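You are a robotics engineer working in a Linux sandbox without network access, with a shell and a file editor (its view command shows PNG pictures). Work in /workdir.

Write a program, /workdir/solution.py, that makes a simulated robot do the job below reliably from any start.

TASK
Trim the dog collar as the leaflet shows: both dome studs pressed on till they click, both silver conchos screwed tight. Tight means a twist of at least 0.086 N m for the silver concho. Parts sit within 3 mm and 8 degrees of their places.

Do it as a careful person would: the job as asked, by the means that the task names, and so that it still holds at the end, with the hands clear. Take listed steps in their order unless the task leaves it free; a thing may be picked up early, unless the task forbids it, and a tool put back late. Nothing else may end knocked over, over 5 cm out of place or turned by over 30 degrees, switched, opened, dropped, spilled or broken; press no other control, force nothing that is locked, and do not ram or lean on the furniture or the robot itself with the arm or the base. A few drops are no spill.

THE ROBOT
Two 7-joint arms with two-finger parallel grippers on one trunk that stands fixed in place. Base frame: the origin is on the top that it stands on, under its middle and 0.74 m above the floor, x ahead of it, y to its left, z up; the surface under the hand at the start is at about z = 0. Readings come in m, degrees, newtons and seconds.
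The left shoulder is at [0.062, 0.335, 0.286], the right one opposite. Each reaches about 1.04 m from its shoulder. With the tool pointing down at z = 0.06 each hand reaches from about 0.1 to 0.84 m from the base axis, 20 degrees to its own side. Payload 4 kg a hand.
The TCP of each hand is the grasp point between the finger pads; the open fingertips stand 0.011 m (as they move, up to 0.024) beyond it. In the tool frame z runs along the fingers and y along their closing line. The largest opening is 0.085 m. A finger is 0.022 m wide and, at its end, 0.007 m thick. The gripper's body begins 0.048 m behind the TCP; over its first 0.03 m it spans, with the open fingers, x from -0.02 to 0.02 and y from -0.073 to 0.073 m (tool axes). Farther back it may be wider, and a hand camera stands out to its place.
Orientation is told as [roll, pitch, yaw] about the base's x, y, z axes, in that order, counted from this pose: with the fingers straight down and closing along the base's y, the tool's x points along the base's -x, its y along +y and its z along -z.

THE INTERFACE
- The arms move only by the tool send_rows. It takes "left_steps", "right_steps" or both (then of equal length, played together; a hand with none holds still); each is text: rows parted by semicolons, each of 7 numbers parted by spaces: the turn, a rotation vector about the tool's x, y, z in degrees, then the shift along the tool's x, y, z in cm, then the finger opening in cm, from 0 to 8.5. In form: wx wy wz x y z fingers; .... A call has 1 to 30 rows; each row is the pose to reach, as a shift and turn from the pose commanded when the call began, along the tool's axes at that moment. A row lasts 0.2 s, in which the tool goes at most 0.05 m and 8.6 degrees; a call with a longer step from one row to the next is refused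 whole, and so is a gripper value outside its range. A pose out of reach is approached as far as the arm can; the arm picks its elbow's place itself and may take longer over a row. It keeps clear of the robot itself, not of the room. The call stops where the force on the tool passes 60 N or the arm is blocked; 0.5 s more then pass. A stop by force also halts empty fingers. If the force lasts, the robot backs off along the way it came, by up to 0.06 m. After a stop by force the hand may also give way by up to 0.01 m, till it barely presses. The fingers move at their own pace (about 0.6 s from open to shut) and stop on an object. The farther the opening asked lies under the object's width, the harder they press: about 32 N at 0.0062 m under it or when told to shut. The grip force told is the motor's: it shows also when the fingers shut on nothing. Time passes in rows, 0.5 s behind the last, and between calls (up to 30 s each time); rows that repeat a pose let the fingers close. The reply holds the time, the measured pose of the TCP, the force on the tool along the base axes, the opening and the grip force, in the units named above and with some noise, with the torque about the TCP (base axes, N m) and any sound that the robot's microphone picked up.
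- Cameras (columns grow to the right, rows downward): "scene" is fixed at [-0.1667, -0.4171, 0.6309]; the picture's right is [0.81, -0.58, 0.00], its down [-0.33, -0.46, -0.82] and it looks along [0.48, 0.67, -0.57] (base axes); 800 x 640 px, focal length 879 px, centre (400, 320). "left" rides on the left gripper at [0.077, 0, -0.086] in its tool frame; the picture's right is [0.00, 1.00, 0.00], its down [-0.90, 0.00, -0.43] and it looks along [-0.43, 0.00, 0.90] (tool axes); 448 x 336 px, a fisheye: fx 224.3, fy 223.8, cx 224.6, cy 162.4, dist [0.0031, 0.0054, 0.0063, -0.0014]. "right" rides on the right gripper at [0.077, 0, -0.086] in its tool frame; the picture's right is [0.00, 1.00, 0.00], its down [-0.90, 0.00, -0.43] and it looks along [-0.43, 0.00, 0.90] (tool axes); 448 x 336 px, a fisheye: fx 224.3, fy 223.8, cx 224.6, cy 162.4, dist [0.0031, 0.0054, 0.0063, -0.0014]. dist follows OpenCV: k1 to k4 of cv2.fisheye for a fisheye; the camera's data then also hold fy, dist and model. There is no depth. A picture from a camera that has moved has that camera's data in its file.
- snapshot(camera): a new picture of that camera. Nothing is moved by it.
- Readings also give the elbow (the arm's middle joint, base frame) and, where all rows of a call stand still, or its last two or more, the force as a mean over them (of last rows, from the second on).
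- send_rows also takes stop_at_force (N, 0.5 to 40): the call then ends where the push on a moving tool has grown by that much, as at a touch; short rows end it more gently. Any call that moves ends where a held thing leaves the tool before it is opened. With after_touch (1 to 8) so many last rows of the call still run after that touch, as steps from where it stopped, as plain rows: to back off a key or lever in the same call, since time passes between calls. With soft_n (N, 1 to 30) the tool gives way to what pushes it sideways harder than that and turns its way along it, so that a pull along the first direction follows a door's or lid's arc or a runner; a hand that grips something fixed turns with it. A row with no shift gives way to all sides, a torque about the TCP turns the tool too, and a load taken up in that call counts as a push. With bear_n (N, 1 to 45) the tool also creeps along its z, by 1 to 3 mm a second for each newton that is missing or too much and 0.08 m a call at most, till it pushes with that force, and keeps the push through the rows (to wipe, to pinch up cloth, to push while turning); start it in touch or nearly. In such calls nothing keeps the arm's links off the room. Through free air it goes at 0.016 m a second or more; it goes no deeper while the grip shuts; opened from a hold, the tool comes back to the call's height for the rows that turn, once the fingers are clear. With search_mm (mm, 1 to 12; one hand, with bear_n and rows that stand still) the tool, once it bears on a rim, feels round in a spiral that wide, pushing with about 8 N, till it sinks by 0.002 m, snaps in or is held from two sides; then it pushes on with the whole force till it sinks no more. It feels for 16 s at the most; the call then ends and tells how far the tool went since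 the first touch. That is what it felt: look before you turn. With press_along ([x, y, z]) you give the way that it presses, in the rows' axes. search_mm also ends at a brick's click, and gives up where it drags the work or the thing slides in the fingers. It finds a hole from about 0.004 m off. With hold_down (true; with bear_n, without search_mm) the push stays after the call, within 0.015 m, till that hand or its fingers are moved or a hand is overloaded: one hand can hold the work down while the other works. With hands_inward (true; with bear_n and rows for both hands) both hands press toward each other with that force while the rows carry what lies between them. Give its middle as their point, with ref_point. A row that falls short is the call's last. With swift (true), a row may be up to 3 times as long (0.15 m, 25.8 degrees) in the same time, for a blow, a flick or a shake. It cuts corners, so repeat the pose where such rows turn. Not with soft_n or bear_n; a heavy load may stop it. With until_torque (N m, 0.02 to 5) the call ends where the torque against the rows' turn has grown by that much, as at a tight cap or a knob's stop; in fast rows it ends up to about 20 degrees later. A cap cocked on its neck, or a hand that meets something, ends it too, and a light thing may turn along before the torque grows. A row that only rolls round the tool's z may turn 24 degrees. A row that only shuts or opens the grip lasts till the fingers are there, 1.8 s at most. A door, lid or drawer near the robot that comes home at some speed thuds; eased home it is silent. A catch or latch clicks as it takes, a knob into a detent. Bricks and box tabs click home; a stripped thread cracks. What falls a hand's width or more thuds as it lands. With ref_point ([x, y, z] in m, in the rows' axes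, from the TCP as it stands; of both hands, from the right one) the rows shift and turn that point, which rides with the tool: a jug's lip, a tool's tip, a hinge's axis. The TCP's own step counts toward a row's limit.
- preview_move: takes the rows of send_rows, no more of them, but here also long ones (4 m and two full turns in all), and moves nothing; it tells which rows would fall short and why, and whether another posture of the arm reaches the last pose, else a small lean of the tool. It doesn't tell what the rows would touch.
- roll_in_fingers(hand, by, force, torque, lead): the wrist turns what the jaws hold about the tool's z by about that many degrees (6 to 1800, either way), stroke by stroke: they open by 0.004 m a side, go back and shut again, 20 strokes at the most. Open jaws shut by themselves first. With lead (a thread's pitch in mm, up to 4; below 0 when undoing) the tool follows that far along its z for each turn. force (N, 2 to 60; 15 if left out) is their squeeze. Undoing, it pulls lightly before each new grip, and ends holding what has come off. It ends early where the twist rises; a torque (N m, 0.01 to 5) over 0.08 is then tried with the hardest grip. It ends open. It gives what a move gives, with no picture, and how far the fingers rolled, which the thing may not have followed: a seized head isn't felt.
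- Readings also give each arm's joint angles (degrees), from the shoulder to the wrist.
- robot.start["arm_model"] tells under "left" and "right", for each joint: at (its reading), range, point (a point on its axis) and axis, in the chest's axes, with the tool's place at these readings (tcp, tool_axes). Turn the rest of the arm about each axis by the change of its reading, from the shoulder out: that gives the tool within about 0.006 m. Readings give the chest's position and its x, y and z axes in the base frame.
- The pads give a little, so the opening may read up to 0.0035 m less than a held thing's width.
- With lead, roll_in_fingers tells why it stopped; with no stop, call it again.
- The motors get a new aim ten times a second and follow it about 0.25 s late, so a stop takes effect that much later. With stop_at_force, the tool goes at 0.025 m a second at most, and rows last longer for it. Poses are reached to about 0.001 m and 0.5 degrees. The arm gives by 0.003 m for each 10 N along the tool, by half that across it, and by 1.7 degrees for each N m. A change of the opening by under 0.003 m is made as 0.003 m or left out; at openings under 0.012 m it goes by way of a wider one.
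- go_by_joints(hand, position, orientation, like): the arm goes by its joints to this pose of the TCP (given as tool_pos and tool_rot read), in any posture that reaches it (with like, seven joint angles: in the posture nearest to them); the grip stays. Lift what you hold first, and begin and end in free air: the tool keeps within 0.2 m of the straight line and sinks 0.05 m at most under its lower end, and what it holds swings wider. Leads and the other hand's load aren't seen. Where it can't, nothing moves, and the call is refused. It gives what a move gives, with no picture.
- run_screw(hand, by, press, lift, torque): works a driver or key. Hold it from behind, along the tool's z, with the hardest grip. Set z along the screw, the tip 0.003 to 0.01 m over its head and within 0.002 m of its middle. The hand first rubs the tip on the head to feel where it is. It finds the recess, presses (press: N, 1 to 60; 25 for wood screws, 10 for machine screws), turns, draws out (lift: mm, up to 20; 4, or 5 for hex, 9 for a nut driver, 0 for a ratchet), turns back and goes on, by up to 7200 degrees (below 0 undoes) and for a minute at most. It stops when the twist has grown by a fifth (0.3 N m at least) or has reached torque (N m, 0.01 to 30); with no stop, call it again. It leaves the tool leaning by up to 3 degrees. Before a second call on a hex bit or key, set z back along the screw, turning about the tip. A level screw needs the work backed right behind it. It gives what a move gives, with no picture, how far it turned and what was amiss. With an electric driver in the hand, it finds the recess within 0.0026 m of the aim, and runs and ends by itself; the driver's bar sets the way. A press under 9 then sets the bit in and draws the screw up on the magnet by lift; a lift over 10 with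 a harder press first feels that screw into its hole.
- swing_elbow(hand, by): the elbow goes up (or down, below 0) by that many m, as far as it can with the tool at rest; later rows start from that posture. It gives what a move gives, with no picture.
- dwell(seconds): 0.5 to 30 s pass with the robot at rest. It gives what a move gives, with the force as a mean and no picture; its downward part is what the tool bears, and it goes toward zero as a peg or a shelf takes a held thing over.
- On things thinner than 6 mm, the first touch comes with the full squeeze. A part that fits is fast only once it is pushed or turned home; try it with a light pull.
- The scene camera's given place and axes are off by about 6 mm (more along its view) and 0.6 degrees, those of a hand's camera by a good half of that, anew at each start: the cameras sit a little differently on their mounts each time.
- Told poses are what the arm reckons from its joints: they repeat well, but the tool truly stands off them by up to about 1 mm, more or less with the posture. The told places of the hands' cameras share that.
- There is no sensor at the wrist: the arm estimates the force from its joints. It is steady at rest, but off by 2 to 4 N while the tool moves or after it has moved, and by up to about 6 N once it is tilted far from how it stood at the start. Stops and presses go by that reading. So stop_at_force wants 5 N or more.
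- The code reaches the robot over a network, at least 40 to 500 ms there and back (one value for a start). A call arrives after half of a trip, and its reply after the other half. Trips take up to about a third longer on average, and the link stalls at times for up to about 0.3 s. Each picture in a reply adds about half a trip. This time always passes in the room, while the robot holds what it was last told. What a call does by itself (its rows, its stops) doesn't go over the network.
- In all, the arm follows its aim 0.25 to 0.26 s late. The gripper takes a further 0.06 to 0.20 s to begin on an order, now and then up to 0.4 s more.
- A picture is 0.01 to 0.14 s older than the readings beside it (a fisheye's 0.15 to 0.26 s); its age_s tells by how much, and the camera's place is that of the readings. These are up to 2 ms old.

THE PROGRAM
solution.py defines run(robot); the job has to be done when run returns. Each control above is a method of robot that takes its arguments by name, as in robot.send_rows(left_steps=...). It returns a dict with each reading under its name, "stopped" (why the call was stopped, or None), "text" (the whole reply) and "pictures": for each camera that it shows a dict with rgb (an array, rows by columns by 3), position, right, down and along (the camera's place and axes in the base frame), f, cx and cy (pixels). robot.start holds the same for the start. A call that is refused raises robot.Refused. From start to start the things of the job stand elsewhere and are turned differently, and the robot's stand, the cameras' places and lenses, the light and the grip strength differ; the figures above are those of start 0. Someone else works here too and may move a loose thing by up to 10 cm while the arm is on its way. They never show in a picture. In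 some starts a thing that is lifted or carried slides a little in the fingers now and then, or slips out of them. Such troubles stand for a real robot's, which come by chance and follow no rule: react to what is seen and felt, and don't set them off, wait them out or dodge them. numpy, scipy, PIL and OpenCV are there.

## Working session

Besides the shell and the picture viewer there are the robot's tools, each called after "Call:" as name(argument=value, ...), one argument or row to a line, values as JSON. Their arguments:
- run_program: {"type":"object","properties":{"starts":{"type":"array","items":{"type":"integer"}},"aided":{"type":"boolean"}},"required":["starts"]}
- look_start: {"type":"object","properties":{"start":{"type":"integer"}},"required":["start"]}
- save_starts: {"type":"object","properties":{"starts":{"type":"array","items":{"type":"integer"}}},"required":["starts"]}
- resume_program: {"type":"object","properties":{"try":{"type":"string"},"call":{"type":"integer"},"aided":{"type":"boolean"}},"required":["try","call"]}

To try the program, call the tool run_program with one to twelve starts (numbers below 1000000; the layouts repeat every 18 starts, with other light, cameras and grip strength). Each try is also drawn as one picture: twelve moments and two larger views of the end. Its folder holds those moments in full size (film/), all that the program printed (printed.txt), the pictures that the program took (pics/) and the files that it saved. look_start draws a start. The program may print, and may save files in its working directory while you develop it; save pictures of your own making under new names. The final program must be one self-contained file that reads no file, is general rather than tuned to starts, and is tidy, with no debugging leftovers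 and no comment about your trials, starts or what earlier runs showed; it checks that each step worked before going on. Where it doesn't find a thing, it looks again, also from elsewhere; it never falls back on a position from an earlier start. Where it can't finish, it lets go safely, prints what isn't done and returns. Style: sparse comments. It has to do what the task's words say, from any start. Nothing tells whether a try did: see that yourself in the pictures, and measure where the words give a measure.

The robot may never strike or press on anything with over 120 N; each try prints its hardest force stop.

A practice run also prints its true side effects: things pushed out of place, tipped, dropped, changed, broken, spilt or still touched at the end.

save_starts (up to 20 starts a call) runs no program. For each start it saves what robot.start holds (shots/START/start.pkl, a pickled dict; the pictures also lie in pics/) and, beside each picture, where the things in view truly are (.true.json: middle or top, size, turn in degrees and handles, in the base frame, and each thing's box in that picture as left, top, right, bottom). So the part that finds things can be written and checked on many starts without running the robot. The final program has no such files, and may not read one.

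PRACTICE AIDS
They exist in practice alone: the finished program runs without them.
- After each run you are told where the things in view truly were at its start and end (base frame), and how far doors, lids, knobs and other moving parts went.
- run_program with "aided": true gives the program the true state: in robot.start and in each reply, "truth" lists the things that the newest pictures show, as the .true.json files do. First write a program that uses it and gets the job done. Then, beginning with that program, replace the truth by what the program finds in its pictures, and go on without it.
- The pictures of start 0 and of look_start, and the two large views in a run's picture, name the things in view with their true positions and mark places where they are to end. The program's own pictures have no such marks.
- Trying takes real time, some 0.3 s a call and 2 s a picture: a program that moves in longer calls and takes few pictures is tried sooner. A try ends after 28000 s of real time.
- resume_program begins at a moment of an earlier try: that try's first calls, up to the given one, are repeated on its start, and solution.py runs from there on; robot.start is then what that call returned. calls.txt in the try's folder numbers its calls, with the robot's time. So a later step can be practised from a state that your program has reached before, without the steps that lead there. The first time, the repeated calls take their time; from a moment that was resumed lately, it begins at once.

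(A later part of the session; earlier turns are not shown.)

```bash
cd /workdir && ls && wc -l src/*.py && cat build.sh && cat src/d_job.py
```

```text
build.sh
dev
pics
runs
shots
solution.py
src
src_bak1
start0
test.sh
  185 src/a_motion.py
  444 src/b_vision.py
  341 src/c_bench.py
  384 src/d_job.py
   41 src/dbg.py
   33 src/t_collect.py
   78 src/t_drop.py
   23 src/t_fault.py
   27 src/t_off.py
   41 src/t_slip.py
   32 src/t_twist.py
   23 src/t_x.py
 1652 total
#!/bin/bash
cd /workdir
if [ "$1" = final ]; then cat src/a_motion.py src/b_vision.py src/c_bench.py src/d_job.py | grep -v '#D$' > solution.py
else cat src/a_motion.py src/b_vision.py src/c_bench.py src/d_job.py src/dbg.py > solution.py; fi
python3 -c "import ast;ast.parse(open('solution.py').read())" && (python3 -m pyflakes solution.py 2>/dev/null; true)
TIGHT = 0.086
THREAD, PITCH = 2050.0, 0.8 * MM
BEAR_DOWN = 4.5 * MM
FIRM_GRIP, LIGHT_GRIP, LOOSE_GRIP = 0.0175, 0.0195, 0.033


@dataclass
class Grip:
    """Where the hand takes a part; righting is the change of lean that would then stand it up."""
    place: np.ndarray
    yaw: float
    lean: float
    width: float
    righting: float
    grounded: bool


@dataclass
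class Hold:
    """A part in the fingers: the middle of its foot and its corners in the tool's axes, its yaw from the tool's."""
    kind: Kind
    grip: Grip
    foot: np.ndarray
    corners: np.ndarray
    twist: float


class Job:
    def __init__(self, robot):
        self.arm, self.idle = Arm(robot, "right"), Arm(robot, "left")
        self.bench = Bench(self.arm, self.idle)
        self.hold, self.offered, self.turned = None, set(), {STEEL_POST: 0.0, -STEEL_POST: 0.0}
        self.missed_grips, self.dice = 0, np.random.default_rng(0)

    def choose(self, kind, x):
        """The loose part that lies on the same side as its place."""
        parts = [part for part in self.bench.loose if part.kind is kind]
        if not parts:
            self.bench.decoys.clear()
            raise Trouble(f"no {kind.name} is to be seen")
        side = np.sign(self.bench.on_collar(x)[1] - self.bench.collar[1])
        return max(parts, key=lambda part: side * part.pose[1])

    def ways_to_grip(self, part):
        """Cost, yaw and width of each way; a plate may also be taken by its ends."""
        bench, kind = self.bench, part.kind
        if kind is PLATE:
            best = part.pose[3] + bench.along_collar() - bench.collar[3]
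            return [(0.0, best, 22.0), (0.5, best + 180, 22.0), (4.0, best + 90, 72.0), (4.0, best - 90, 72.0)]
        best = part.way + 180 if kind.domed and part.tilt % 180 > 10 else bench.board[3]
        return [(abs(turn) / 90, best + turn, kind.width) for turn in range(-165, 181, 15)]

    def plan_grip(self, part):
        """The grip at which both fingers get well down beside a part; after a miss, some other good one."""
        bench, kind, axis = self.bench, part.kind, part.turn()[:, 2]
        grid = floor_grid(part.pose, (0.06, 0.06), 0.0, 0.5 * MM)
        relief, wall = bench.relief(grid, part), part.locate(kind.wall / 2 * MM * UP)
        grid, relief, plans = grid[relief > 0], relief[relief > 0], []
        shifts = (0,) if part.on_peg else (0, 6, -6, 12, -12) if kind is PLATE else (0, 4, -4, 7, -7)
        for cost, yaw, width in self.ways_to_grip(part):
            slant = abs(axis @ heading(yaw + 90))
            righting = np.degrees(np.arctan2(1e-6 - axis @ heading(yaw), axis[2])) * kind.domed
            wanted_lean = -np.clip(righting - 75, 0, 30)
            low_side = wall[2] - slant * width / 2 * MM
            wanted = low_side - 5 * MM if part.tilt else part.pose[2] + kind.tips * MM
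            for shift in shifts if slant < 0.3 or not kind.domed else ():
                middle = wall + (shift - 0.15 * wanted_lean) * MM * heading(yaw)
                along, across = (abs((grid - middle) @ heading(yaw + a)) / MM for a in (0, 90))
                floor = relief[(along < 12) & (across > width / 2) & (across < width / 2 + 14.5)].max(initial=0.0)
                tips = max(wanted, floor)
                place = lambda yaw, lean: (at(middle, max(tips, floor + 0.011 * abs(np.sin(np.radians(lean)))))
                                           - finger_reach(width * MM) * tool_axes(yaw, lean)[:, 2])
                lean = bench.least_lean(place, yaw, wanted_lean)
                if lean is not None and tips < low_side + (kind.wall / 2 - 1) * MM:
                    grip = Grip(place(yaw, lean), wrap(yaw), lean, width, righting, floor > low_side - 2.5 * MM)
                    flaws = (tips - wanted) / MM + 8 * slant + 0.15 * abs(shift) + 0.1 * abs(lean - wanted_lean)
                    chance = self.dice.normal(0, 0.6 * self.missed_grips)
                    plans.append((cost + flaws + 5 * (righting < -45) + chance, grip))
        if not plans:
            raise Trouble(f"the {kind.name} cannot be gripped where it lies")
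        return min(plans, key=lambda plan: plan[0])[1]

    def pick(self, part):
        arm, bench, kind = self.arm, self.bench, part.kind
        if not part.tilt:
            bench.examine(part, self.plan_grip(part).yaw, (kind.width + 13) * MM)
        grip = self.plan_grip(part)
        self.missed_grips += 1
        bench.travel(at(grip.place, LOOK_HEIGHT), grip.yaw, grip.lean, (grip.width + 13) * MM)
        arm.go(at(grip.place, 0.066))
        arm.robot.tag = "hover " + kind.name  #D
        solids = {"part": (part.corners() - part.pose[:3], kind.tint)}
        check = Fit(arm.look(), solids, np.r_[part.pose[:3], 0.0]).refine((6, 2, 0), [10 * MM, 10 * MM, 0.0, 0.0])
        note("hover", grip.yaw, grip.lean, grip.width, grip.righting, grip.grounded, check.quality(), (check.pose - part.pose)[:2])  #D
        if check.quality() < 0.45 or distance(check.pose, part.pose) > 5 * MM:
            raise Trouble(f"the {kind.name} has been moved")
        arm.settle(grip.place + 4 * MM * UP, grip.yaw, grip.lean, 0.4 * MM)
        arm.fingers(min((grip.width + 7) * MM, arm.opening) if grip.width > 60 else arm.opening)
        arm.lower(arm.pos[2] - grip.place[2] + 2.5 * MM * grip.grounded)
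        arm.fingers((grip.width + 5) * MM)
        held = (np.vstack([part.pose[:3], part.corners()]) - arm.pos) @ arm.axes
        arm.fingers(0.0)
        note("grip", held[0], arm.width, arm.grip, arm.pos - grip.place)  #D
        if abs(arm.width - grip.width * MM) > 2 * MM:
            raise Trouble(f"the {kind.name} is not in the fingers")
        self.hold = Hold(kind, grip, held[0] * [1, 0, 1], held[1:], part.pose[3] - grip.yaw)
        self.missed_grips = 0
        bench.loose.remove(part)
        arm.lower(-0.005 - 2.5 * MM * grip.grounded)

    def foot(self):
        return self.arm.pos + self.arm.axes @ self.hold.foot

    def lowest(self):
        return min(self.arm.tips(), self.arm.pos[2] + (self.hold.corners @ self.arm.axes[2]).min())

    def carry(self, point, yaw):
        """Bring the held part over a point, just clear of what stands on the way."""
        arm, hold = self.arm, self.hold
        goal = point - tool_axes(yaw, hold.grip.lean) @ hold.foot
        grid = floor_grid((arm.pos + goal) / 2, abs(arm.pos - goal)[:2] / 2 + 0.06, 0.0, 2 * MM)
        highest = max(self.bench.relief(grid)[distance(grid, self.foot(), point) < 0.055].max(), 0.02)
        height = arm.pos[2] + highest + 4 * MM - self.lowest()
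        self.bench.travel(at(goal, max(height, arm.pos[2])), yaw, hold.grip.lean)

    def let_go(self, margin=6.0):
        width, self.hold = self.hold.grip.width, None
        self.arm.fingers((width + margin) * MM)
        self.arm.lower(-0.012)
        self.arm.rise(LOOK_HEIGHT)

    def set_down(self):
        """Lay the held part on the bare bench, as nearly upright as the hand can lean."""
        arm, bench, hold = self.arm, self.bench, self.hold
        arm.rise(arm.pos[2] + 0.025 - self.lowest())
        arm.robot.tag = "spot"  #D
        view = arm.look()
        view.hide(arm.pos + hold.corners @ arm.axes.T)
        upright = np.clip(hold.grip.lean + hold.grip.righting * (hold.grip.righting > 10), -10, 55)
        yaws = (-65.0, -90.0, -45.0) if hold.kind.domed else (arm.yaw, wrap(-90.0 - hold.twist))
        for lean, yaw in product((upright, 0.8 * upright, 0.0), yaws):
            spot = bench.free_spot(bench.views, self.foot(), yaw + hold.twist * (hold.kind is PLATE), lean, view)
            if spot is not None:
                self.carry(spot, yaw)
                arm.go(at(spot - tool_axes(yaw, lean) @ hold.foot, arm.pos[2]), yaw, lean)
                break
        floor = bench.relief(floor_grid(self.foot(), (0.025, 0.025), 0.0, MM)).max()
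        arm.lower(self.lowest() - floor - 3 * MM, step=4 * MM)
        arm.lower(self.lowest() - floor - MM)
        note("set down", spot, yaw, lean, self.foot(), arm.tips(), self.lowest())  #D
        bench.seen_last[hold.kind] = np.r_[self.foot(), arm.yaw + hold.twist]
        self.let_go(8.0)
        return bench.add(hold.kind, bench.seen_last[hold.kind])

    def take(self, kind, x):
        """Get a part upright into the fingers; False if it turns out to sit on its screw already."""
        part = self.choose(kind, x)
        for _ in range(5):
            if not part.on_peg:
                self.bench.study(part)
            if kind is CONCHO and part.tilt < 30 and distance(part.pose, self.bench.on_collar(x)) < 2.5 * MM:
                return False
            self.offered.add((kind, x))
            self.pick(part)
            if not part.tilt and self.hold.grip.width == kind.width:
                return True
            part = self.set_down()
            self.bench.look_at_place(kind, x)
        raise Trouble(f"the {kind.name} does not stay upright")

    def bring_over(self, x):
        """Carry the part over its post and see that neither has shifted; gives the hand's yaw."""
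        arm, bench, hold = self.arm, self.bench, self.hold
        yaw = bench.along_collar()
        if hold.kind is PLATE and bench.room(bench.on_collar(x, 35), bench.collar[3] - hold.twist, hold.grip.lean) > 0:
            yaw = wrap(bench.collar[3] - hold.twist)
        self.carry(bench.on_collar(x), yaw)
        arm.robot.tag = "over " + hold.kind.name  #D
        view, pose = arm.look(), np.r_[self.foot(), arm.yaw]
        held = fit_part(view, hold.kind, pose)
        slid = (arm.axes.T @ (held.pose - pose)[:3])[0]
        view.hide(placed(hold.kind.solid, held.pose))
        note("over", held.quality(), slid * 1e3, tr(hold.kind.name, pose, arm))  #D
        bench.check_unmoved(view, x)
        if abs(slid) > 3 * MM:
            raise Trouble(f"the {hold.kind.name} has slid in the fingers")
        return yaw

    def find_post(self, x, yaw):
        """Lower the part onto its post, trying round about while it meets the post's top."""
        arm, hold, kind = self.arm, self.hold, self.hold.kind
        goal = self.bench.on_collar(x, kind.post_top + 2.5) - tool_axes(yaw, hold.grip.lean) @ hold.foot
        rings = [(0.0, 0)] + [(1.2, a) for a in (0, 180, 90, 270)] + [(2.1, a) for a in (0, 180, 55, 235, 125, 305)]
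        for radius, angle in rings:
            arm.settle(goal + radius * MM * heading(yaw + angle), yaw, hold.grip.lean)
            miss = arm.axes.T @ (arm.pos - goal)  #D
            arm.lower(self.foot()[2] - (kind.post_top - 3.3) * MM, step=MM)
            depth = kind.post_top - self.foot()[2] / MM
            note("probe", kind.name, miss[:2], "depth", depth, arm.force / 1e3, arm.heard)  #D
            if depth > 1.8 or kind is CONCHO:
                return
            arm.lower(-0.007)
            if depth < -1.5:
                break
        raise Trouble(f"the {kind.name} does not go onto its post")

    def put_on(self, x):
        arm, kind = self.arm, self.hold.kind
        yaw = self.bring_over(x)
        self.turned[x] = 0.0
        self.find_post(x, yaw)
        if kind in (PLATE, ROSETTE):
            floor = STRAP_TOP * MM * (kind is PLATE)
            arm.lower(max(0.0, min(arm.tips() - floor, self.foot()[2] - kind.seat * MM) - MM))
        self.bench.seen_last[kind] = np.r_[self.foot(), arm.yaw + self.hold.twist]
        self.let_go()

    def press_until_click(self):
        arm = self.arm
        arm.heard.clear()
        for force in (20, 32, 45):
            arm.bear(force)
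            note("bear", force, arm.pos, arm.force / 1e3, arm.heard)  #D
            if any("snap" in line or "click" in line for line in arm.heard):
                return True
        return False

    def feel_top(self, kind, x):
        """How far a part stands proud of its seat, as the fingertips feel it."""
        bench = self.bench
        bench.travel(at(bench.on_collar(x), LOOK_HEIGHT), bench.along_collar(), 0.0, 0.013 * (kind is ROSETTE))
        return self.arm.feel((kind.seat + kind.height) * MM, 0.011, 0.003)

    def press_home(self, kind, x):
        """Press on a part with the fingertips and feel that it lies on its seat."""
        arm = self.arm
        proud, clicked = self.feel_top(kind, x), False
        note("home", kind.name, proud * 1e3)  #D
        if kind is STUD and -2 * MM < proud < 3.5 * MM:
            clicked = self.press_until_click()
            arm.rise(arm.pos[2] + 0.01)
            proud = arm.feel((kind.seat + kind.height) * MM, 0.008, 0.003)
            note("home", kind.name, proud * 1e3)  #D
        arm.rise(LOOK_HEIGHT)
        if not -2 * MM < proud < (0.4 if kind is STUD and not clicked else 1.5) * MM:
            self.offered.discard((kind, x))
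            raise Trouble(f"the {kind.name} does not lie on its seat")

    def stroke(self, place, yaw, turn, squeeze):
        """Turn the concho, bearing down so that the collar stays put; gives the rise of the twist."""
        arm, down = self.arm, place - BEAR_DOWN * UP
        arc = lambda a, b: [tool_axes(c) for c in np.linspace(a, b, int(abs(a - b) / 22) + 2)]
        arm.play([(place, axes, LOOSE_GRIP) for axes in arc(yaw + wrap(arm.yaw - yaw), yaw) + [tool_axes(yaw)]]
                 + [(pos, tool_axes(yaw), squeeze) for pos in (place, place, down, down)])
        if arm.stopped or abs(arm.width - CONCHO.width * MM) > 2.5 * MM:
            raise Trouble("the concho is not in the fingers")
        before = arm.torque[2]
        arm.play([(down, axes, squeeze) for axes in arc(yaw, yaw - turn)[1:]], until_torque=0.45)
        rise = arm.torque[2] - before
        note("stroke", f"{rise:.2f} {wrap(yaw - arm.yaw):.0f} g{arm.grip:.0f} F{arm.force[2]:.0f}", tr("concho", place), tr("collar", place)[-12:], arm.heard[-1:])  #D
        arm.fingers(LOOSE_GRIP)
        return rise

    def screw_tight(self, x):
        """Run the concho down its thread, then turn on till the pads slip at well over the twist asked."""
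        arm, bench = self.arm, self.bench
        place = bench.on_collar(x, CONCHO.seat + 1.4) + finger_reach(CONCHO.width * MM) * UP
        middle = arm.azimuth(place) - 180
        yaws = [a for a in np.arange(middle + 60, middle - 100, -5) if bench.room(place, a) > 0]
        if len(yaws) < 12:
            raise Trouble("the concho is out of reach")
        yaw, span = yaws[0], min(yaws[0] - yaws[-1], 120)
        bench.travel(at(place, LOOK_HEIGHT), yaw, 0.0, 0.036)
        arm.settle(place + 0.012 * UP, yaw, 0.0, 0.5 * MM)
        arm.lower(arm.pos[2] - place[2], step=3 * MM)
        while self.turned[x] < THREAD - 10:
            self.stroke(place, yaw, min(span, THREAD - self.turned[x]), LIGHT_GRIP)
            self.turned[x] += max(wrap(yaw - arm.yaw), 5)
        twists, tight = [], False
        while not tight and len(twists) < 20:
            turn, start = 30 + 6 * (len(twists) % 5), yaw - (span - 54) * (len(twists) % 2)
            twists.append(self.stroke(place, start, turn, FIRM_GRIP if len(twists) < 10 else 0.0))
            tight = len(twists) >= 5 and np.mean(twists[-5:]) > 1.45 * TIGHT
        proud = self.feel_top(CONCHO, x)
        note("screwed", np.round(twists, 2).tolist(), proud * 1e3)  #D
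        arm.rise(LOOK_HEIGHT)
        if not tight or abs(proud) > 1.5 * MM:
            self.turned[x] = max(THREAD - 360 * (proud + 0.5 * MM) / PITCH, 0.0)
            raise Trouble("the concho is not tight")

    def bring_within_reach(self):
        """Slide the collar over the bench if the hand could not work on it where it lies."""
        arm, bench = self.arm, self.bench
        if bench.elbow_room(bench.collar) > 0:
            return
        shift, yaw = bench.better_place(), bench.along_collar()
        if shift is None:
            raise Trouble("there is no room to work on the collar")
        for x in (0, -100, 105, 135, -157, 165, 190):
            place = bench.on_collar(x, 0.8) + finger_reach(0.032) * UP
            grid = floor_grid(place, (0.04, 0.04), 0.0, MM)
            beside = bench.relief(grid, bench.collar)[distance(grid, place) < 0.036].max()
            if beside == 0 and min(bench.room(place + f * shift, yaw) for f in (0, 0.3, 0.6, 1)) > 0.005:
                break
        else:
            raise Trouble("the collar is out of reach")
        bench.travel(at(place, LOOK_HEIGHT), yaw, 0.0, 0.043)
        bench.check_unmoved(arm.look(), x)
        arm.go(place + 0.012 * UP)
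        arm.lower(arm.pos[2] - place[2], step=3 * MM)
        arm.fingers(0.0)
        if abs(arm.width - 0.032) > 3 * MM:
            raise Trouble("the collar is not in the fingers")
        arm.go(at(arm.pos + shift, place[2] + 0.5 * MM), step=0.012)
        arm.fingers(0.043)
        bench.collar = bench.collar + np.r_[at(arm.pos - place, 0.0), 0.0]
        note("slid", bench.collar, bench.elbow_room(bench.collar), tr("collar", bench.collar))  #D
        arm.rise(LOOK_HEIGHT)

    def fit(self, kind, x):
        bench = self.bench
        if not (bench.look_at_place(kind, x) and (kind, x) in self.offered) and self.take(kind, x):
            self.put_on(x)
            if not bench.look_at_place(kind, x) and kind is not STUD:
                raise Trouble(f"the {kind.name} is not on its place")
        if kind is CONCHO:
            self.screw_tight(x)
        else:
            self.press_home(kind, x)
        bench.fitted.append((kind, x))
        note("FITTED", kind.name, x, tr(kind.name, bench.on_collar(x)))  #D
        bench.loose = [part for part in bench.loose if part.on_peg or distance(part.pose, bench.on_collar(x)) > 0.02]

    def free_the_hand(self):
        """Put down what is still held, but leave a concho on its screw, and lift the hand."""
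        arm, hold = self.arm, self.hold
        if hold:
            self.bench.seen_last[hold.kind] = np.r_[self.foot(), arm.yaw + hold.twist]
            on_screw = hold.kind is CONCHO and min(
                np.linalg.norm(self.foot() - self.bench.on_collar(x, 12.0)) for x in self.turned) < 3 * MM
            if arm.width > (hold.grip.width - 4) * MM and not on_screw:
                self.set_down()
                return
        self.hold = None
        for opening in (arm.opening, min(arm.width + 8 * MM, 0.085)):
            arm.play([(arm.pos + 0.7 * MM * UP, arm.aim_axes, opening)] * 2)
        arm.rise(LOOK_HEIGHT)

    def undone(self):
        return [item for item in ORDER if item not in self.bench.fitted]

    def work(self):
        setbacks, lost = 0, True
        while self.undone() and setbacks < 12:
            try:
                if self.idle.pos[2] < 0.65:
                    self.idle.park()
                if lost:
                    self.free_the_hand()
                    self.bench.look_round()
                    self.bring_within_reach()
                self.fit(*self.undone()[0])
                setbacks, lost = 0, False
            except (Trouble, self.arm.robot.Refused) as trouble:
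                print("Looking again:", trouble)
                note("TROUBLE", trouble)  #D
                setbacks, lost = setbacks + 1, True
                self.bench.in_doubt = self.undone()[0][0] if self.bench.views else None
                if setbacks > 6: break  #D
        self.free_the_hand()
        self.arm.rise(0.2)


def run(robot):
    robot = Spy(robot); ROBOT.append(robot)  #D
    job = Job(robot)
    try:
        job.work()
    except (Trouble, robot.Refused) as trouble:
        print("Stopped:", trouble)
    finally:  #D
        dump()  #D
    left = [kind.name for kind, _ in job.undone()]
    print("Not done: " + ", ".join(left) if left else "The collar is trimmed.")
```

```bash
cd /workdir && cat src/a_motion.py
```

```text
"""Trim the dog collar: brass plate, two dome studs, two rosettes, two conchos."""
from dataclasses import dataclass
from itertools import product

import cv2
import numpy as np
from scipy.optimize import least_squares
from scipy.spatial.transform import Rotation

MM = 1e-3
UP = np.array([0.0, 0.0, 1.0])
CAMERA_IN_TOOL = np.array([0.077, 0.0, -0.086])
WRIST = 0.31
STIFFNESS = 1800.0


class Trouble(Exception):
    """A step did not work."""


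def heading(deg):
    return np.array([np.cos(np.radians(deg)), np.sin(np.radians(deg)), 0.0])


def wrap(deg):
    return (deg + 180.0) % 360.0 - 180.0


def at(xy, z):
    return np.array([xy[0], xy[1], z], float)


def tool_axes(yaw, lean=0.0, roll=0.0):
    """A positive lean points the fingers toward the camera's side."""
    turn = Rotation.from_euler("xyz", [roll, lean, yaw], degrees=True)
    return turn.as_matrix() * [-1.0, 1.0, -1.0]


def finger_reach(width):
    """How far the fingertips stand beyond the TCP at this opening."""
    return 0.011 + 0.05715 * (np.sqrt(1 - (width / 0.1143 - 0.094) ** 2) - 0.759)


class Arm:
    """One arm; keeps an estimate of the pose last commanded."""

    def __init__(self, robot, side):
        self.robot, self.side = robot, side
        start = robot.start
        model = start["arm_model"][side]
        chest = np.array(start["chest axes"]).T
        self.shoulder = chest @ model["point"][1] + start["chest position"]
        self.sense = -np.sign(np.dot(model["axis"][6], model["tool_axes"][2]))
        self.mount, self.offset = np.zeros(6), np.zeros(3)
        self.heard = []
        self.read(start)
        self.aim, self.aim_axes = self.pos, self.axes
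        self.opening = min(self.width, 0.085)

    def read(self, reply):
        get = lambda key: reply[f"{self.side}_{key}"]
        roll, self.lean, self.yaw = get("tool_rot")
        self.pos, self.axes = get("tool_pos") + self.offset, tool_axes(self.yaw, self.lean, roll)
        self.force, self.torque = np.array(get("force")), np.array(get("torque"))
        self.width, self.grip = get("gripper_width"), get("grip_force")
        self.joints = np.array(get("joint angles"))
        self.stopped = reply["stopped"]
        self.heard += [line for line in reply["text"].split("\n") if line.startswith("heard")]

    def azimuth(self, point):
        d = np.asarray(point)[:2] - self.shoulder[:2]
        return np.degrees(np.arctan2(d[1], d[0]))

    def wrist_turn(self, pos, yaw, lean=0.0):
        """The wrist's turn from the middle of its range, with the elbow up."""
        return wrap(180.0 + yaw - self.azimuth(pos - WRIST * tool_axes(yaw, lean)[:, 2]))

    def way_to(self, pos, yaw, lean, step=0.03):
        """Poses along a straight move that turns the way round that the wrist allows."""
        lean0, yaw0 = Rotation.from_matrix(self.aim_axes * [-1, 1, -1]).as_euler("xyz", True)[1:]
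        yaw, lean = yaw0 if yaw is None else yaw, lean0 if lean is None else lean
        swing = self.wrist_turn(pos, yaw, lean) - self.sense * self.joints[6]
        turn = swing + wrap(yaw - yaw0 - swing)
        count = int(max(np.linalg.norm(pos - self.aim) / step, np.hypot(turn, lean - lean0) / 7.5)) + 1
        return [(self.aim + f * (pos - self.aim), yaw0 + f * turn, lean0 + f * (lean - lean0))
                for f in np.arange(1, count + 1) / count]

    def play(self, poses, **options):
        """Send (position, axes, opening) poses as one call."""
        rows = []
        for pos, axes, opening in poses:
            turn = Rotation.from_matrix(self.aim_axes.T @ axes).as_rotvec(degrees=True)
            shift = self.aim_axes.T @ (pos - self.aim) * 100
            rows.append(" ".join(f"{v:.4f}" for v in (*turn, *shift, opening * 100)))
        self.read(self.robot.send_rows(**{self.side + "_steps": "; ".join(rows)}, **options))
        self.aim, self.aim_axes, self.opening = poses[-1]
        if self.stopped:
            self.aim, self.aim_axes = self.pos, self.axes

    def trust_reading(self, gain):
        """In free air the arm stands where it was told to, but for some scatter."""
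        turn = Rotation.from_matrix(self.axes @ self.aim_axes.T).as_rotvec()
        if np.linalg.norm(self.pos - self.aim) > 3 * MM or np.linalg.norm(turn) > 0.03:
            gain = 1.0
        self.aim = self.aim + gain * (self.pos - self.aim)
        self.aim_axes = Rotation.from_rotvec(gain * turn).as_matrix() @ self.aim_axes

    def go(self, pos, yaw=None, lean=None, opening=None, step=0.03, gain=0.5):
        """Straight move through free air."""
        pos, opening = np.asarray(pos, float), self.opening if opening is None else opening
        path = [(place, tool_axes(*angles), opening) for place, *angles in self.way_to(pos, yaw, lean, step)]
        path.append(path[-1])
        for part in np.array_split(np.arange(len(path)), (len(path) + 21) // 22):
            self.play([path[i] for i in part])
            if self.stopped:
                break
        self.trust_reading(gain)
        if self.stopped or np.linalg.norm(self.pos - pos) > 6 * MM:
            raise Trouble(f"the {self.side} arm fell short ({self.stopped or 'out of reach'})")

    def settle(self, pos, yaw, lean, within=0.3 * MM):
        """Come down on a point until the reading agrees; the joints stick and slip by chance."""
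        self.go(pos + 4 * MM * UP, yaw, lean)
        axes, side, bias = tool_axes(yaw, lean), np.zeros(3), np.zeros(3)
        for attempt in range(10):
            self.play([(pos - bias + f * (4 * MM * UP + side), axes, self.opening) for f in (1, 1, 0.6, 0.3, 0, 0)])
            if self.stopped:
                raise Trouble(self.stopped)
            miss = at(self.pos - pos, 0.0)
            if np.linalg.norm(miss) < within * (1 + attempt / 10):
                break
            side = -1.5 * MM * miss / np.linalg.norm(miss)
            bias += 0.2 * miss
        self.aim = self.pos

    def lower(self, depth, step=1.5 * MM):
        origin = self.aim
        levels = np.linspace(0, depth, min(int(abs(depth) / step) + 2, 28))[1:]
        self.play([(origin - z * UP, self.aim_axes, self.opening) for z in (*levels, depth)])
        if self.stopped:
            raise Trouble(self.stopped)

    def tips(self):
        """Height of the lowest corner of the fingertips."""
        return self.pos[2] - finger_reach(self.width) * -self.axes[2, 2] - 0.011 * abs(self.axes[2, 0])

    def feel(self, height, above, beyond):
        """Touch a surface with the fingertips and tell how far over the expected height it lies."""
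        self.go(at(self.aim, self.pos[2] - self.tips() + height + above))
        self.lower(above + beyond)
        return self.tips() - height

    def shift_heights(self, by, views):
        self.offset = self.offset + by * UP
        self.pos, self.aim = self.pos + by * UP, self.aim + by * UP
        for view in views:
            view.told_place = view.told_place + by * UP

    def bear(self, force):
        self.play([(self.aim, self.aim_axes, self.opening)] * 8, bear_n=force,
                  press_along=[float(v) for v in -self.aim_axes[2]])
        self.aim = self.pos - force / STIFFNESS * UP

    def rise(self, height):
        if height > self.pos[2] + MM:
            self.lower(self.aim[2] - height, step=6 * MM)
            self.trust_reading(0.5)

    def fingers(self, opening):
        self.play([(self.aim, self.aim_axes, opening)] * 2)

    def look(self):
        picture = self.robot.snapshot(camera=self.side)["pictures"][self.side]
        return View(picture, self)

    def park(self):
        """Fold the arm away, high above the bench."""
        way = self.way_to(self.pos + 0.12 * UP, self.yaw - 60 * self.sense * np.sign(self.joints[6]), None)
        self.play([(place, tool_axes(*angles), self.opening) for place, *angles in way])
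        self.aim, self.aim_axes = self.pos, self.axes
        place = [0.52, float(self.shoulder[1]), 0.72]
        self.read(self.robot.go_by_joints(hand=self.side, position=place, orientation=[0, 60, 180]))
        self.aim, self.aim_axes = self.pos, self.axes
```

```bash
cd /workdir && cat src/c_bench.py
```

```text
LOOK_HEIGHT = 0.092
ORDER = [(PLATE, 0.0), (STUD, BRASS_POST), (STUD, -BRASS_POST), (ROSETTE, STEEL_POST),
         (ROSETTE, -STEEL_POST), (CONCHO, STEEL_POST), (CONCHO, -STEEL_POST)]


class Bench:
    """What lies where, as the working hand's camera sees it, and where that hand can go."""

    def __init__(self, arm, idle):
        self.arm, self.idle = arm, idle
        self.collar = self.board = None
        self.views, self.fitted, self.loose, self.decoys = [], [], [], []
        self.seen_last, self.back_edge, self.in_doubt = {}, 0.0, None

    def room(self, pos, yaw, lean=0.0):
        """By how much a pose stays within the arm's reach and clear of the robot and the leaflet."""
        arm, axes = self.arm, tool_axes(yaw, lean)
        wrist, camera = pos - WRIST * axes[:, 2], pos + axes @ CAMERA_IN_TOOL
        span = np.linalg.norm(wrist - arm.shoulder)
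        to_leaflet = lambda point: self.back_edge + 0.5 * (point[2] - 0.1) - point[0]
        to_robot = lambda point, radius: min(distance(point, self.idle.shoulder) - radius, np.hypot(*point[:2]) - 0.12)
        return min(span - 0.265, 0.712 - span, (168 - abs(arm.wrist_turn(pos, yaw, lean))) * MM,
                   to_robot(pos, 0.132), to_robot(camera, 0.105), to_robot(wrist, 0.125),
                   to_leaflet(camera) - 0.025, to_leaflet(wrist) - 0.06)

    def least_lean(self, place, yaw, wanted=0.0):
        """The lean nearest to the wanted one at which the hand reaches place(yaw, lean), or None."""
        leans = sorted(np.arange(-30.0, 37.0, 2.0), key=lambda lean: abs(lean - wanted))
        return next((lean for lean in leans if self.room(place(yaw, lean), yaw, lean) > 0), None)

    def middle(self, z):
        """A point between the collar and the board at which the hand can turn freely."""
        x, y = 0.6 * self.collar[:2] + 0.4 * self.board[:2]
        return np.array([min(x, self.back_edge - 0.11), min(y, self.arm.shoulder[1] + 0.52), z])

    def travel(self, pos, yaw, lean=0.0, opening=None):
        """Rise, then move; where the straight way leaves no room, the hand turns over the bench's middle."""
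        arm = self.arm
        arm.rise(pos[2])
        rooms = [self.room(*pose) for pose in arm.way_to(pos, yaw, lean)]
        if min(rooms) < min(rooms[0], rooms[-1], 0.0) - 5 * MM:
            note("detour", min(rooms))  #D
            hub = self.middle(max(arm.aim[2], LOOK_HEIGHT))
            arm.rise(hub[2])
            for end, facing in ((arm.pos, arm.yaw), (pos, yaw)):
                arm.go(hub, facing + arm.azimuth(hub) - arm.azimuth(end), 0.0)
            arm.go(at(pos, hub[2]), yaw, lean)
        arm.go(pos, yaw, lean, opening)

    def look_down_on(self, point, yaw, opening):
        """A picture from straight over a point, or as nearly so as the hand's lean allows."""
        def place(yaw, lean):
            offset, sight = tool_axes(yaw, lean) @ CAMERA_IN_TOOL, tool_axes(yaw, max(lean, 0.0))[:, 2]
            return point - offset + sight / sight[2] * (LOOK_HEIGHT + offset[2] - point[2])

        for yaw in (yaw, yaw - 20, -90.0, -115.0, -60.0, -140.0, -20.0):
            lean = self.least_lean(place, yaw)
            if lean is not None:
                self.travel(place(yaw, lean), yaw, lean, opening)
                return self.arm.look()
        raise Trouble("that place is out of reach")

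    def on_collar(self, x, z=0.0):
        return placed([x * MM, 0.0, z * MM], self.collar)

    def along_collar(self):
        """The yaw that lays the hand along the collar, camera to the left."""
        return self.collar[3] % 180 - 180

    def collar_outlines(self, also=()):
        outlines = dict(BARE_COLLAR)
        for kind, x in (*self.fitted, *also):
            for post in (-BRASS_POST, BRASS_POST) if kind is PLATE else (x,):
                outlines.pop(("post", post), None)
            if kind in (PLATE, ROSETTE):
                outlines[kind.name, x] = (kind.solid + [x * MM, 0, kind.seat * MM], kind.tint)
        return outlines

    def relief(self, grid, without=None):
        """Heights of everything known to stand on the bench."""
        on_collar = [corners for corners, _ in BARE_COLLAR.values()] + [BUCKLE]
        on_collar += [kind.solid + [x * MM, 0, kind.seat * MM] for kind, x in self.fitted]
        return heights(grid, [placed(corners, self.collar) for corners in on_collar if without is not self.collar]
                       + [placed(corners, self.board) for corners in BOARD_SOLIDS]
                       + [part.corners() for part in self.loose if part is not without])

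    def free_spot(self, views, near, yaw, lean=0.0, latest=None):
        """The nearest bare stretch of bench with room for a part and the fingers."""
        grid = floor_grid(near, (0.3, 0.3), 0.0, 2 * MM)
        bare = merged(views, grid)["bench"] * (self.relief(grid) == 0)
        if latest:
            layers = latest.plan(grid)
            bare *= 1 - layers["seen"] + layers["grey"]
        cells = grid[match({"bare": bare}, grid, [("bare", -44, 44, 34, 1.0)], yaw) > 0.96]
        for cell in cells[np.argsort(distance(cells, near))]:
            if 0.09 < cell[0] < self.back_edge - 0.08 and cell[1] > self.board[1] - 0.14 and all(
                    self.room(cell + 0.025 * UP, yaw, each) > 0.015 for each in (0.0, lean)):
                return cell
        return None

    def elbow_room(self, collar):
        """By how much the hand could work upright at the outer posts of a collar lying so."""
        posts = placed([[x * MM, 0.0, 0.034] for x in (-STEEL_POST, STEEL_POST)], collar)
        board = placed([[-0.22, 0, 0], [0.22, 0, 0]], self.board)
        return min(*(self.room(post, self.along_collar()) for post in posts),
                   distance(posts, *board).min() - 0.061, self.back_edge - 0.13 - posts[:, 0].max())

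    def better_place(self):
        """A short, free, straight shift that brings the collar well within reach, or None."""
        pixel, marks = 2 * MM, np.arange(-208, 210, 8.0)
        grid = floor_grid(self.collar, (0.45, 0.55), 0.0, pixel)
        spine = placed(marks[:, None] * [MM, 0, 0], self.collar)
        layers = merged(self.views, grid)
        blocked = cv2.blur(layers["seen"] - layers["bench"], (5, 5)) > 0.6
        blocked &= distance(grid, spine[0], spine[-1]) > 0.034
        blocked |= self.relief(grid, self.collar) > 0
        blocked |= (distance(grid, self.idle.shoulder) < 0.06) | (distance(grid, self.arm.shoulder) < 0.06)
        space = cv2.distanceTransform(np.uint8(~blocked), cv2.DIST_L2, 5) * pixel

        def clearance(shift):
            cells = np.round((spine + shift[..., None, :] - grid[0, 0]) / pixel).astype(int)
            return (space[cells[..., 0], cells[..., 1]] - np.where(marks < -120, 0.023, 0.016)).min(-1)

        shifts = floor_grid((0, 0), (0.15, 0.27), 0.0, 5 * MM).reshape(-1, 3)
        shifts = shifts[clearance(shifts) > 5 * MM]
        margins = np.array([self.elbow_room(self.collar + np.r_[shift, 0]) for shift in shifts])
        merits = np.minimum(np.minimum(margins, clearance(shifts) - 5 * MM), 0.02) - 0.05 * distance(shifts, UP)
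        for k in np.argsort(-merits):
            on_the_way = clearance(np.linspace(0, 1, 30)[:, None] * shifts[k])
            if margins[k] > MM and on_the_way.min() > min(on_the_way[0], 5 * MM) - pixel:
                note("shift", shifts[k], margins[k], on_the_way.min())  #D
                return shifts[k]
        return None

    def survey(self):
        """Find the collar and the board from high up, trying further places if need be."""
        arm, views = self.arm, []
        arm.robot.tag = "survey"  #D
        for x, y in ((0.27, 0.0), (0.29, 0.24), (0.34, 0.12), (0.20, 0.10), (0.30, -0.12)):
            arm.rise(0.15)
            arm.go([x, y, 0.21], -20.0, 0.0, 0.085, step=0.04)
            views.append(arm.look())
            if len(views) < 2:
                continue
            seen_collar, collar = find_bar(views, COLLAR_STENCIL, STRAP_TOP)
            seen_board, board = find_bar(views, BOARD_STENCIL, BOARD_TOP)
            note("survey", seen_collar, collar, seen_board, board)  #D
            if seen_collar > 0.25 and seen_board > 0.3:
                self.collar, self.board = collar, board
                self.back_edge = max(self.back_edge, board[0] + 0.08)
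                return views
        raise Trouble("the collar or the board is nowhere to be seen")

    def feel_bench(self, views):
        """Touch the bench to learn how far off the told height is."""
        arm = self.arm
        spot = self.free_spot(views, 0.5 * (self.collar + self.board), -90.0)
        if spot is None:
            raise Trouble("there is no bare spot on the bench")
        arm.go(at(spot, LOOK_HEIGHT), -90.0, 0.0, 0.022)
        error = arm.feel(0.0, 0.006, 0.005)
        arm.rise(LOOK_HEIGHT)
        note("bench", spot, error * 1e3)  #D
        if abs(error) > 3.5 * MM:
            raise Trouble("the bench is not where it should be")
        arm.shift_heights(-error, views)

    def close_views(self):
        self.arm.robot.tag = "cal"  #D
        views = []
        for shift, yaw, z in ((0.09, -45, 0.12), (0.09, -130, 0.095), (0.0, -195, 0.12), (0.0, -90, 0.095),
                              (-0.08, -150, 0.13), (-0.08, -215, 0.095), (-0.08, -60, 0.13), (0.0, -10, 0.095)):
            pos = self.middle(z) + [0.0, shift, 0.0]
            if self.room(pos, yaw) > 0:
                self.arm.go(pos, yaw, 0.0, 0.06)
                views.append(self.arm.look())
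        return views

    def tell_ends_apart(self, views):
        turned_round = np.r_[self.on_collar(26.0), self.collar[3] + 180]
        fits = [[fit_collar(view, self.collar_outlines(), pose, 4 * MM) for view in views]
                for pose in (self.collar, turned_round)]
        note("ends", [round(float(np.mean([f.quality() for f in fs])), 2) for fs in fits])  #D
        best = max(fits, key=lambda group: np.mean([fit.quality() for fit in group]))
        self.collar = np.median([fit.pose for fit in best], axis=0) * [1, 1, 0, 1]

    def look_round(self):
        """Find everything anew; the first time, this also calibrates the hand and its camera."""
        arm = self.arm
        high = self.survey()
        if not arm.offset.any():
            self.feel_bench(high)
        close = self.close_views()
        if len(close) < 4:
            raise Trouble("the collar is out of reach")
        self.tell_ends_apart(close)
        mount, (self.collar, self.board), error = calibrate(
            high + close, [(self.collar_outlines(), self.collar), (BOARD, self.board)], arm.mount)
        strays = [fit_strap(view, self.collar).pose - self.collar for view in close]
        strays += [Fit(view, BOARD, self.board).refine((12, 2), [0.02, 0.02, 0, 2]).pose - self.board for view in high]
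        note("mount", mount[:3], np.degrees(mount[3:]) / 1e3, error, self.collar, self.board, np.abs(strays).max(0))  #D
        if error > 0.35 or sum(np.hypot(*stray[:2]) > 4 * MM for stray in strays) > 1:
            raise Trouble("the pictures do not agree")
        arm.mount, self.views = mount, high + close
        self.fitted = [(kind, x) for kind, x in self.fitted if kind in (STUD, CONCHO) or self.shows(kind, x)]
        self.list_parts()

    def shows(self, kind, x):
        grid = floor_grid(self.on_collar(x), (0.012 + kind.width * MM / 4,) * 2, (kind.seat + kind.height) * MM, MM)
        note("shows", kind.name, merged(self.views, grid)[kind.colour].mean())  #D
        return merged(self.views, grid)[kind.colour].mean() > 0.03

    def list_parts(self):
        """Parts on their pegs first; those still missing are sought all over the bench."""
        self.loose = []
        for x in BOARD_PLACES:
            place = placed([x, 0, PEDESTAL_TOP * MM], self.board)
            grids = {kind: floor_grid(place, (0.055, 0.055), place[2] + kind.face * MM, MM) for kind in KINDS}
            scores = {kind: scan(merged(self.views, grid), grid, part_stencil(kind), [self.board[3]],
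                                 distance(grid, place) < 6 * MM)[0] for kind, grid in grids.items()}
            kind = max(scores, key=scores.get)
            note("place", x, kind.name, np.round(list(scores.values()), 2).tolist())  #D
            if scores[kind] > 0.3:
                self.add(kind, np.r_[place, self.board[3]]).on_peg = kind is not self.in_doubt
        for kind in KINDS:
            wanted = [item for item in ORDER if item[0] is kind and item not in self.fitted]
            for _ in range(len(wanted) - sum(part.kind is kind for part in self.loose)):
                self.seek(kind)

    def seek(self, kind):
        """List the likeliest place of a part; where its colour tells nothing, the one where it was lost."""
        taken = [part.pose for part in self.loose if part.kind is kind] + [p for k, p in self.decoys if k is kind]
        taken += [self.on_collar(x) for k, x in self.fitted if k is kind]
        alike = [(self.on_collar(-205), self.on_collar(-145), 0.023)] * kind.domed
        alike += [(self.on_collar(-30), self.on_collar(30), 0.017)] * (kind is STUD)
        best, near = (0.0, None), self.seen_last.get(kind, self.board)
        for foot in (2.0, 12.0):
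            grid = floor_grid((0.3, self.board[1] + 0.08), (0.26, 0.36), (foot + kind.face) * MM, 1.5 * MM)
            weight = 1 - distance(grid, near)
            weight *= (grid[..., 0] < self.back_edge) & (grid[..., 1] > self.board[1] - 0.24)
            for a, b, radius in [(pose, None, kind.width * MM) for pose in taken] + alike:
                weight *= distance(grid, a, b) > radius
            yaws = range(-180, 0, 10) if kind is PLATE else [-90]
            found = scan(merged(self.views, grid, 2), grid, part_stencil(kind), yaws, weight)
            best = max(best, found, key=lambda pair: pair[0])
        note("seek", kind.name, *best)  #D
        places = [best[1]] * int(best[0] > 0.12) + [near]
        places += [np.r_[self.on_collar(x), self.collar[3]] for x in (0, BRASS_POST, -BRASS_POST) if kind is STUD]
        for pose in places:
            if all(distance(pose, other) > kind.width * MM for other in taken):
                return self.add(kind, pose)
        return None

    def add(self, kind, pose):
        """List a part; a plate keeps the way round that it last had."""
        part = Part(kind, np.array(pose, float))
        if kind is PLATE and abs(wrap(pose[3] - self.seen_last.get(kind, self.board)[3])) > 90:
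            part.pose[3] += 180
        part.pose[2] = np.median(self.ground(part))
        self.loose.append(part)
        return part

    def ground(self, part):
        """The heights of what lies under a part."""
        if distance(placed(BOARD_PLACES[:, None] * [1, 0, 0], self.board), part.pose).min() < 3 * MM:
            return np.array([PEDESTAL_TOP * MM])
        grid = floor_grid(part.pose, (0.04, 0.04), 0.0, MM)
        return self.relief(grid, part)[heights(grid, [part.corners()]) > 0]

    def is_fitted(self, kind, pose):
        return any(k is kind and distance(pose, self.on_collar(x)) < 6 * MM for k, x in self.fitted)

    def study(self, part):
        """See from several sides how a stray part lies."""
        kind, radius = part.kind, 0.018
        self.arm.robot.tag = "study " + kind.name  #D
        views = [self.look_down_on(part.pose[:3], -90.0, 0.05)]
        grid = floor_grid(part.pose, (0.08, 0.08), part.pose[2] + kind.face * MM, MM)
        yaws = part.pose[3] + np.arange(-20, 21) if kind is PLATE else [part.pose[3]]
        score, pose = scan(views[0].plan(grid), grid, part_stencil(kind), yaws, distance(grid, part.pose) < 0.016)
        if score > 0.4:
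            part.pose, radius = np.r_[at(pose, part.pose[2]), pose[3]], 0.01
        place = lambda yaw, lean: at(part.pose[:3] - 0.03 * heading(yaw), 0.058)
        stands = [(yaw, self.least_lean(place, yaw)) for yaw in range(-160, 41, 25)]
        stands = [(yaw, lean) for yaw, lean in stands if lean is not None and abs(lean) < 15]
        for yaw, lean in stands[:1] + stands[1:-1][len(stands) // 2 - 1:][:1] + stands[1:][-1:]:
            self.travel(place(yaw, lean), yaw, lean)
            views.append(self.arm.look())
        fit, found = find_lie(views, kind, part.pose, radius)
        note("study", kind.name, len(views), score, fit, found.pose, found.tilt, found.way, tr(kind.name, found.pose))  #D
        if fit < (0.36 if kind is STUD else 0.24) or self.is_fitted(kind, found.pose):
            self.decoys.append((kind, part.pose))
            raise Trouble(f"the {kind.name} is not where it seemed to be")
        part.pose, part.tilt, part.way = found.pose, found.tilt, found.way
        self.loose = [other for other in self.loose if other is part or distance(other.pose, part.pose) > 0.008]
        ground = self.ground(part)
        nearest = ground[np.argmin(abs(ground - part.pose[2]))]
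        if np.ptp(ground) < MM and part.tilt < (35 if kind.domed else 12) or (
                part.tilt == 0 and abs(nearest - part.pose[2]) < 2 * MM):
            part.pose[2], part.tilt = nearest, 0.0
        elif part.tilt == 0:
            part.tilt = 1.0
        self.seen_last[kind] = part.pose

    def examine(self, part, yaw, opening):
        """Measure an upright part from straight above."""
        kind = part.kind
        self.arm.robot.tag = "look " + kind.name  #D
        view = self.look_down_on(part.pose[:3], yaw, opening)
        pose = measure_part(view, kind, part.pose, (8 if part.on_peg else 2) * MM)
        if pose is not None and distance(pose, part.pose) < (4 if part.on_peg else 2) * MM:
            part.pose = self.seen_last[kind] = pose
        elif part.on_peg:
            raise Trouble(f"the {kind.name} is not on its peg")

    def check_unmoved(self, view, x):
        fit = fit_strap(view, self.collar)
        note("unmoved", fit.quality(), fit.pose - self.collar)  #D
        if fit.quality() < 0.5 or distance(placed([x * MM, 0, 0], fit.pose), self.on_collar(x)) > 3 * MM:
            raise Trouble("the collar has been moved")

    def look_at_place(self, kind, x):
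        """Measure the collar from over a place; True if such a part lies there."""
        self.arm.robot.tag = "place " + kind.name  #D
        view = self.look_down_on(self.on_collar(x), self.along_collar(), 0.06)
        pose = measure_part(view, kind, np.r_[self.on_collar(x, kind.seat), self.collar[3]], 0.006)
        if pose is not None and abs(wrap(pose[3] - self.collar[3])) > 4:
            pose = None
        outlines = self.collar_outlines([] if pose is None else [(kind, x)])
        fit = fit_collar(view, outlines, self.collar)
        near = [name for name in outlines if name == "strap" or abs(name[1] - x) < 55]
        overall, fit.pose[2] = fit.quality(), 0.0
        fit.refine((3, 0), [3 * MM, 3 * MM, 0.0, 1.0], near)
        note("aim", x, overall, {k: round(float(v), 2) for k, v in fit.support.items()}, fit.pose - self.collar)  #D
        beneath = [share for name, share in fit.support.items() if name[0] != "post"]
        if overall < 0.5 or len(fit.found) < 2 or min(beneath, default=0) < 0.5:
            raise Trouble("the collar is not as it was")
        self.collar = fit.pose
        return pose is not None and distance(pose, self.on_collar(x)) < 2.5 * MM
```

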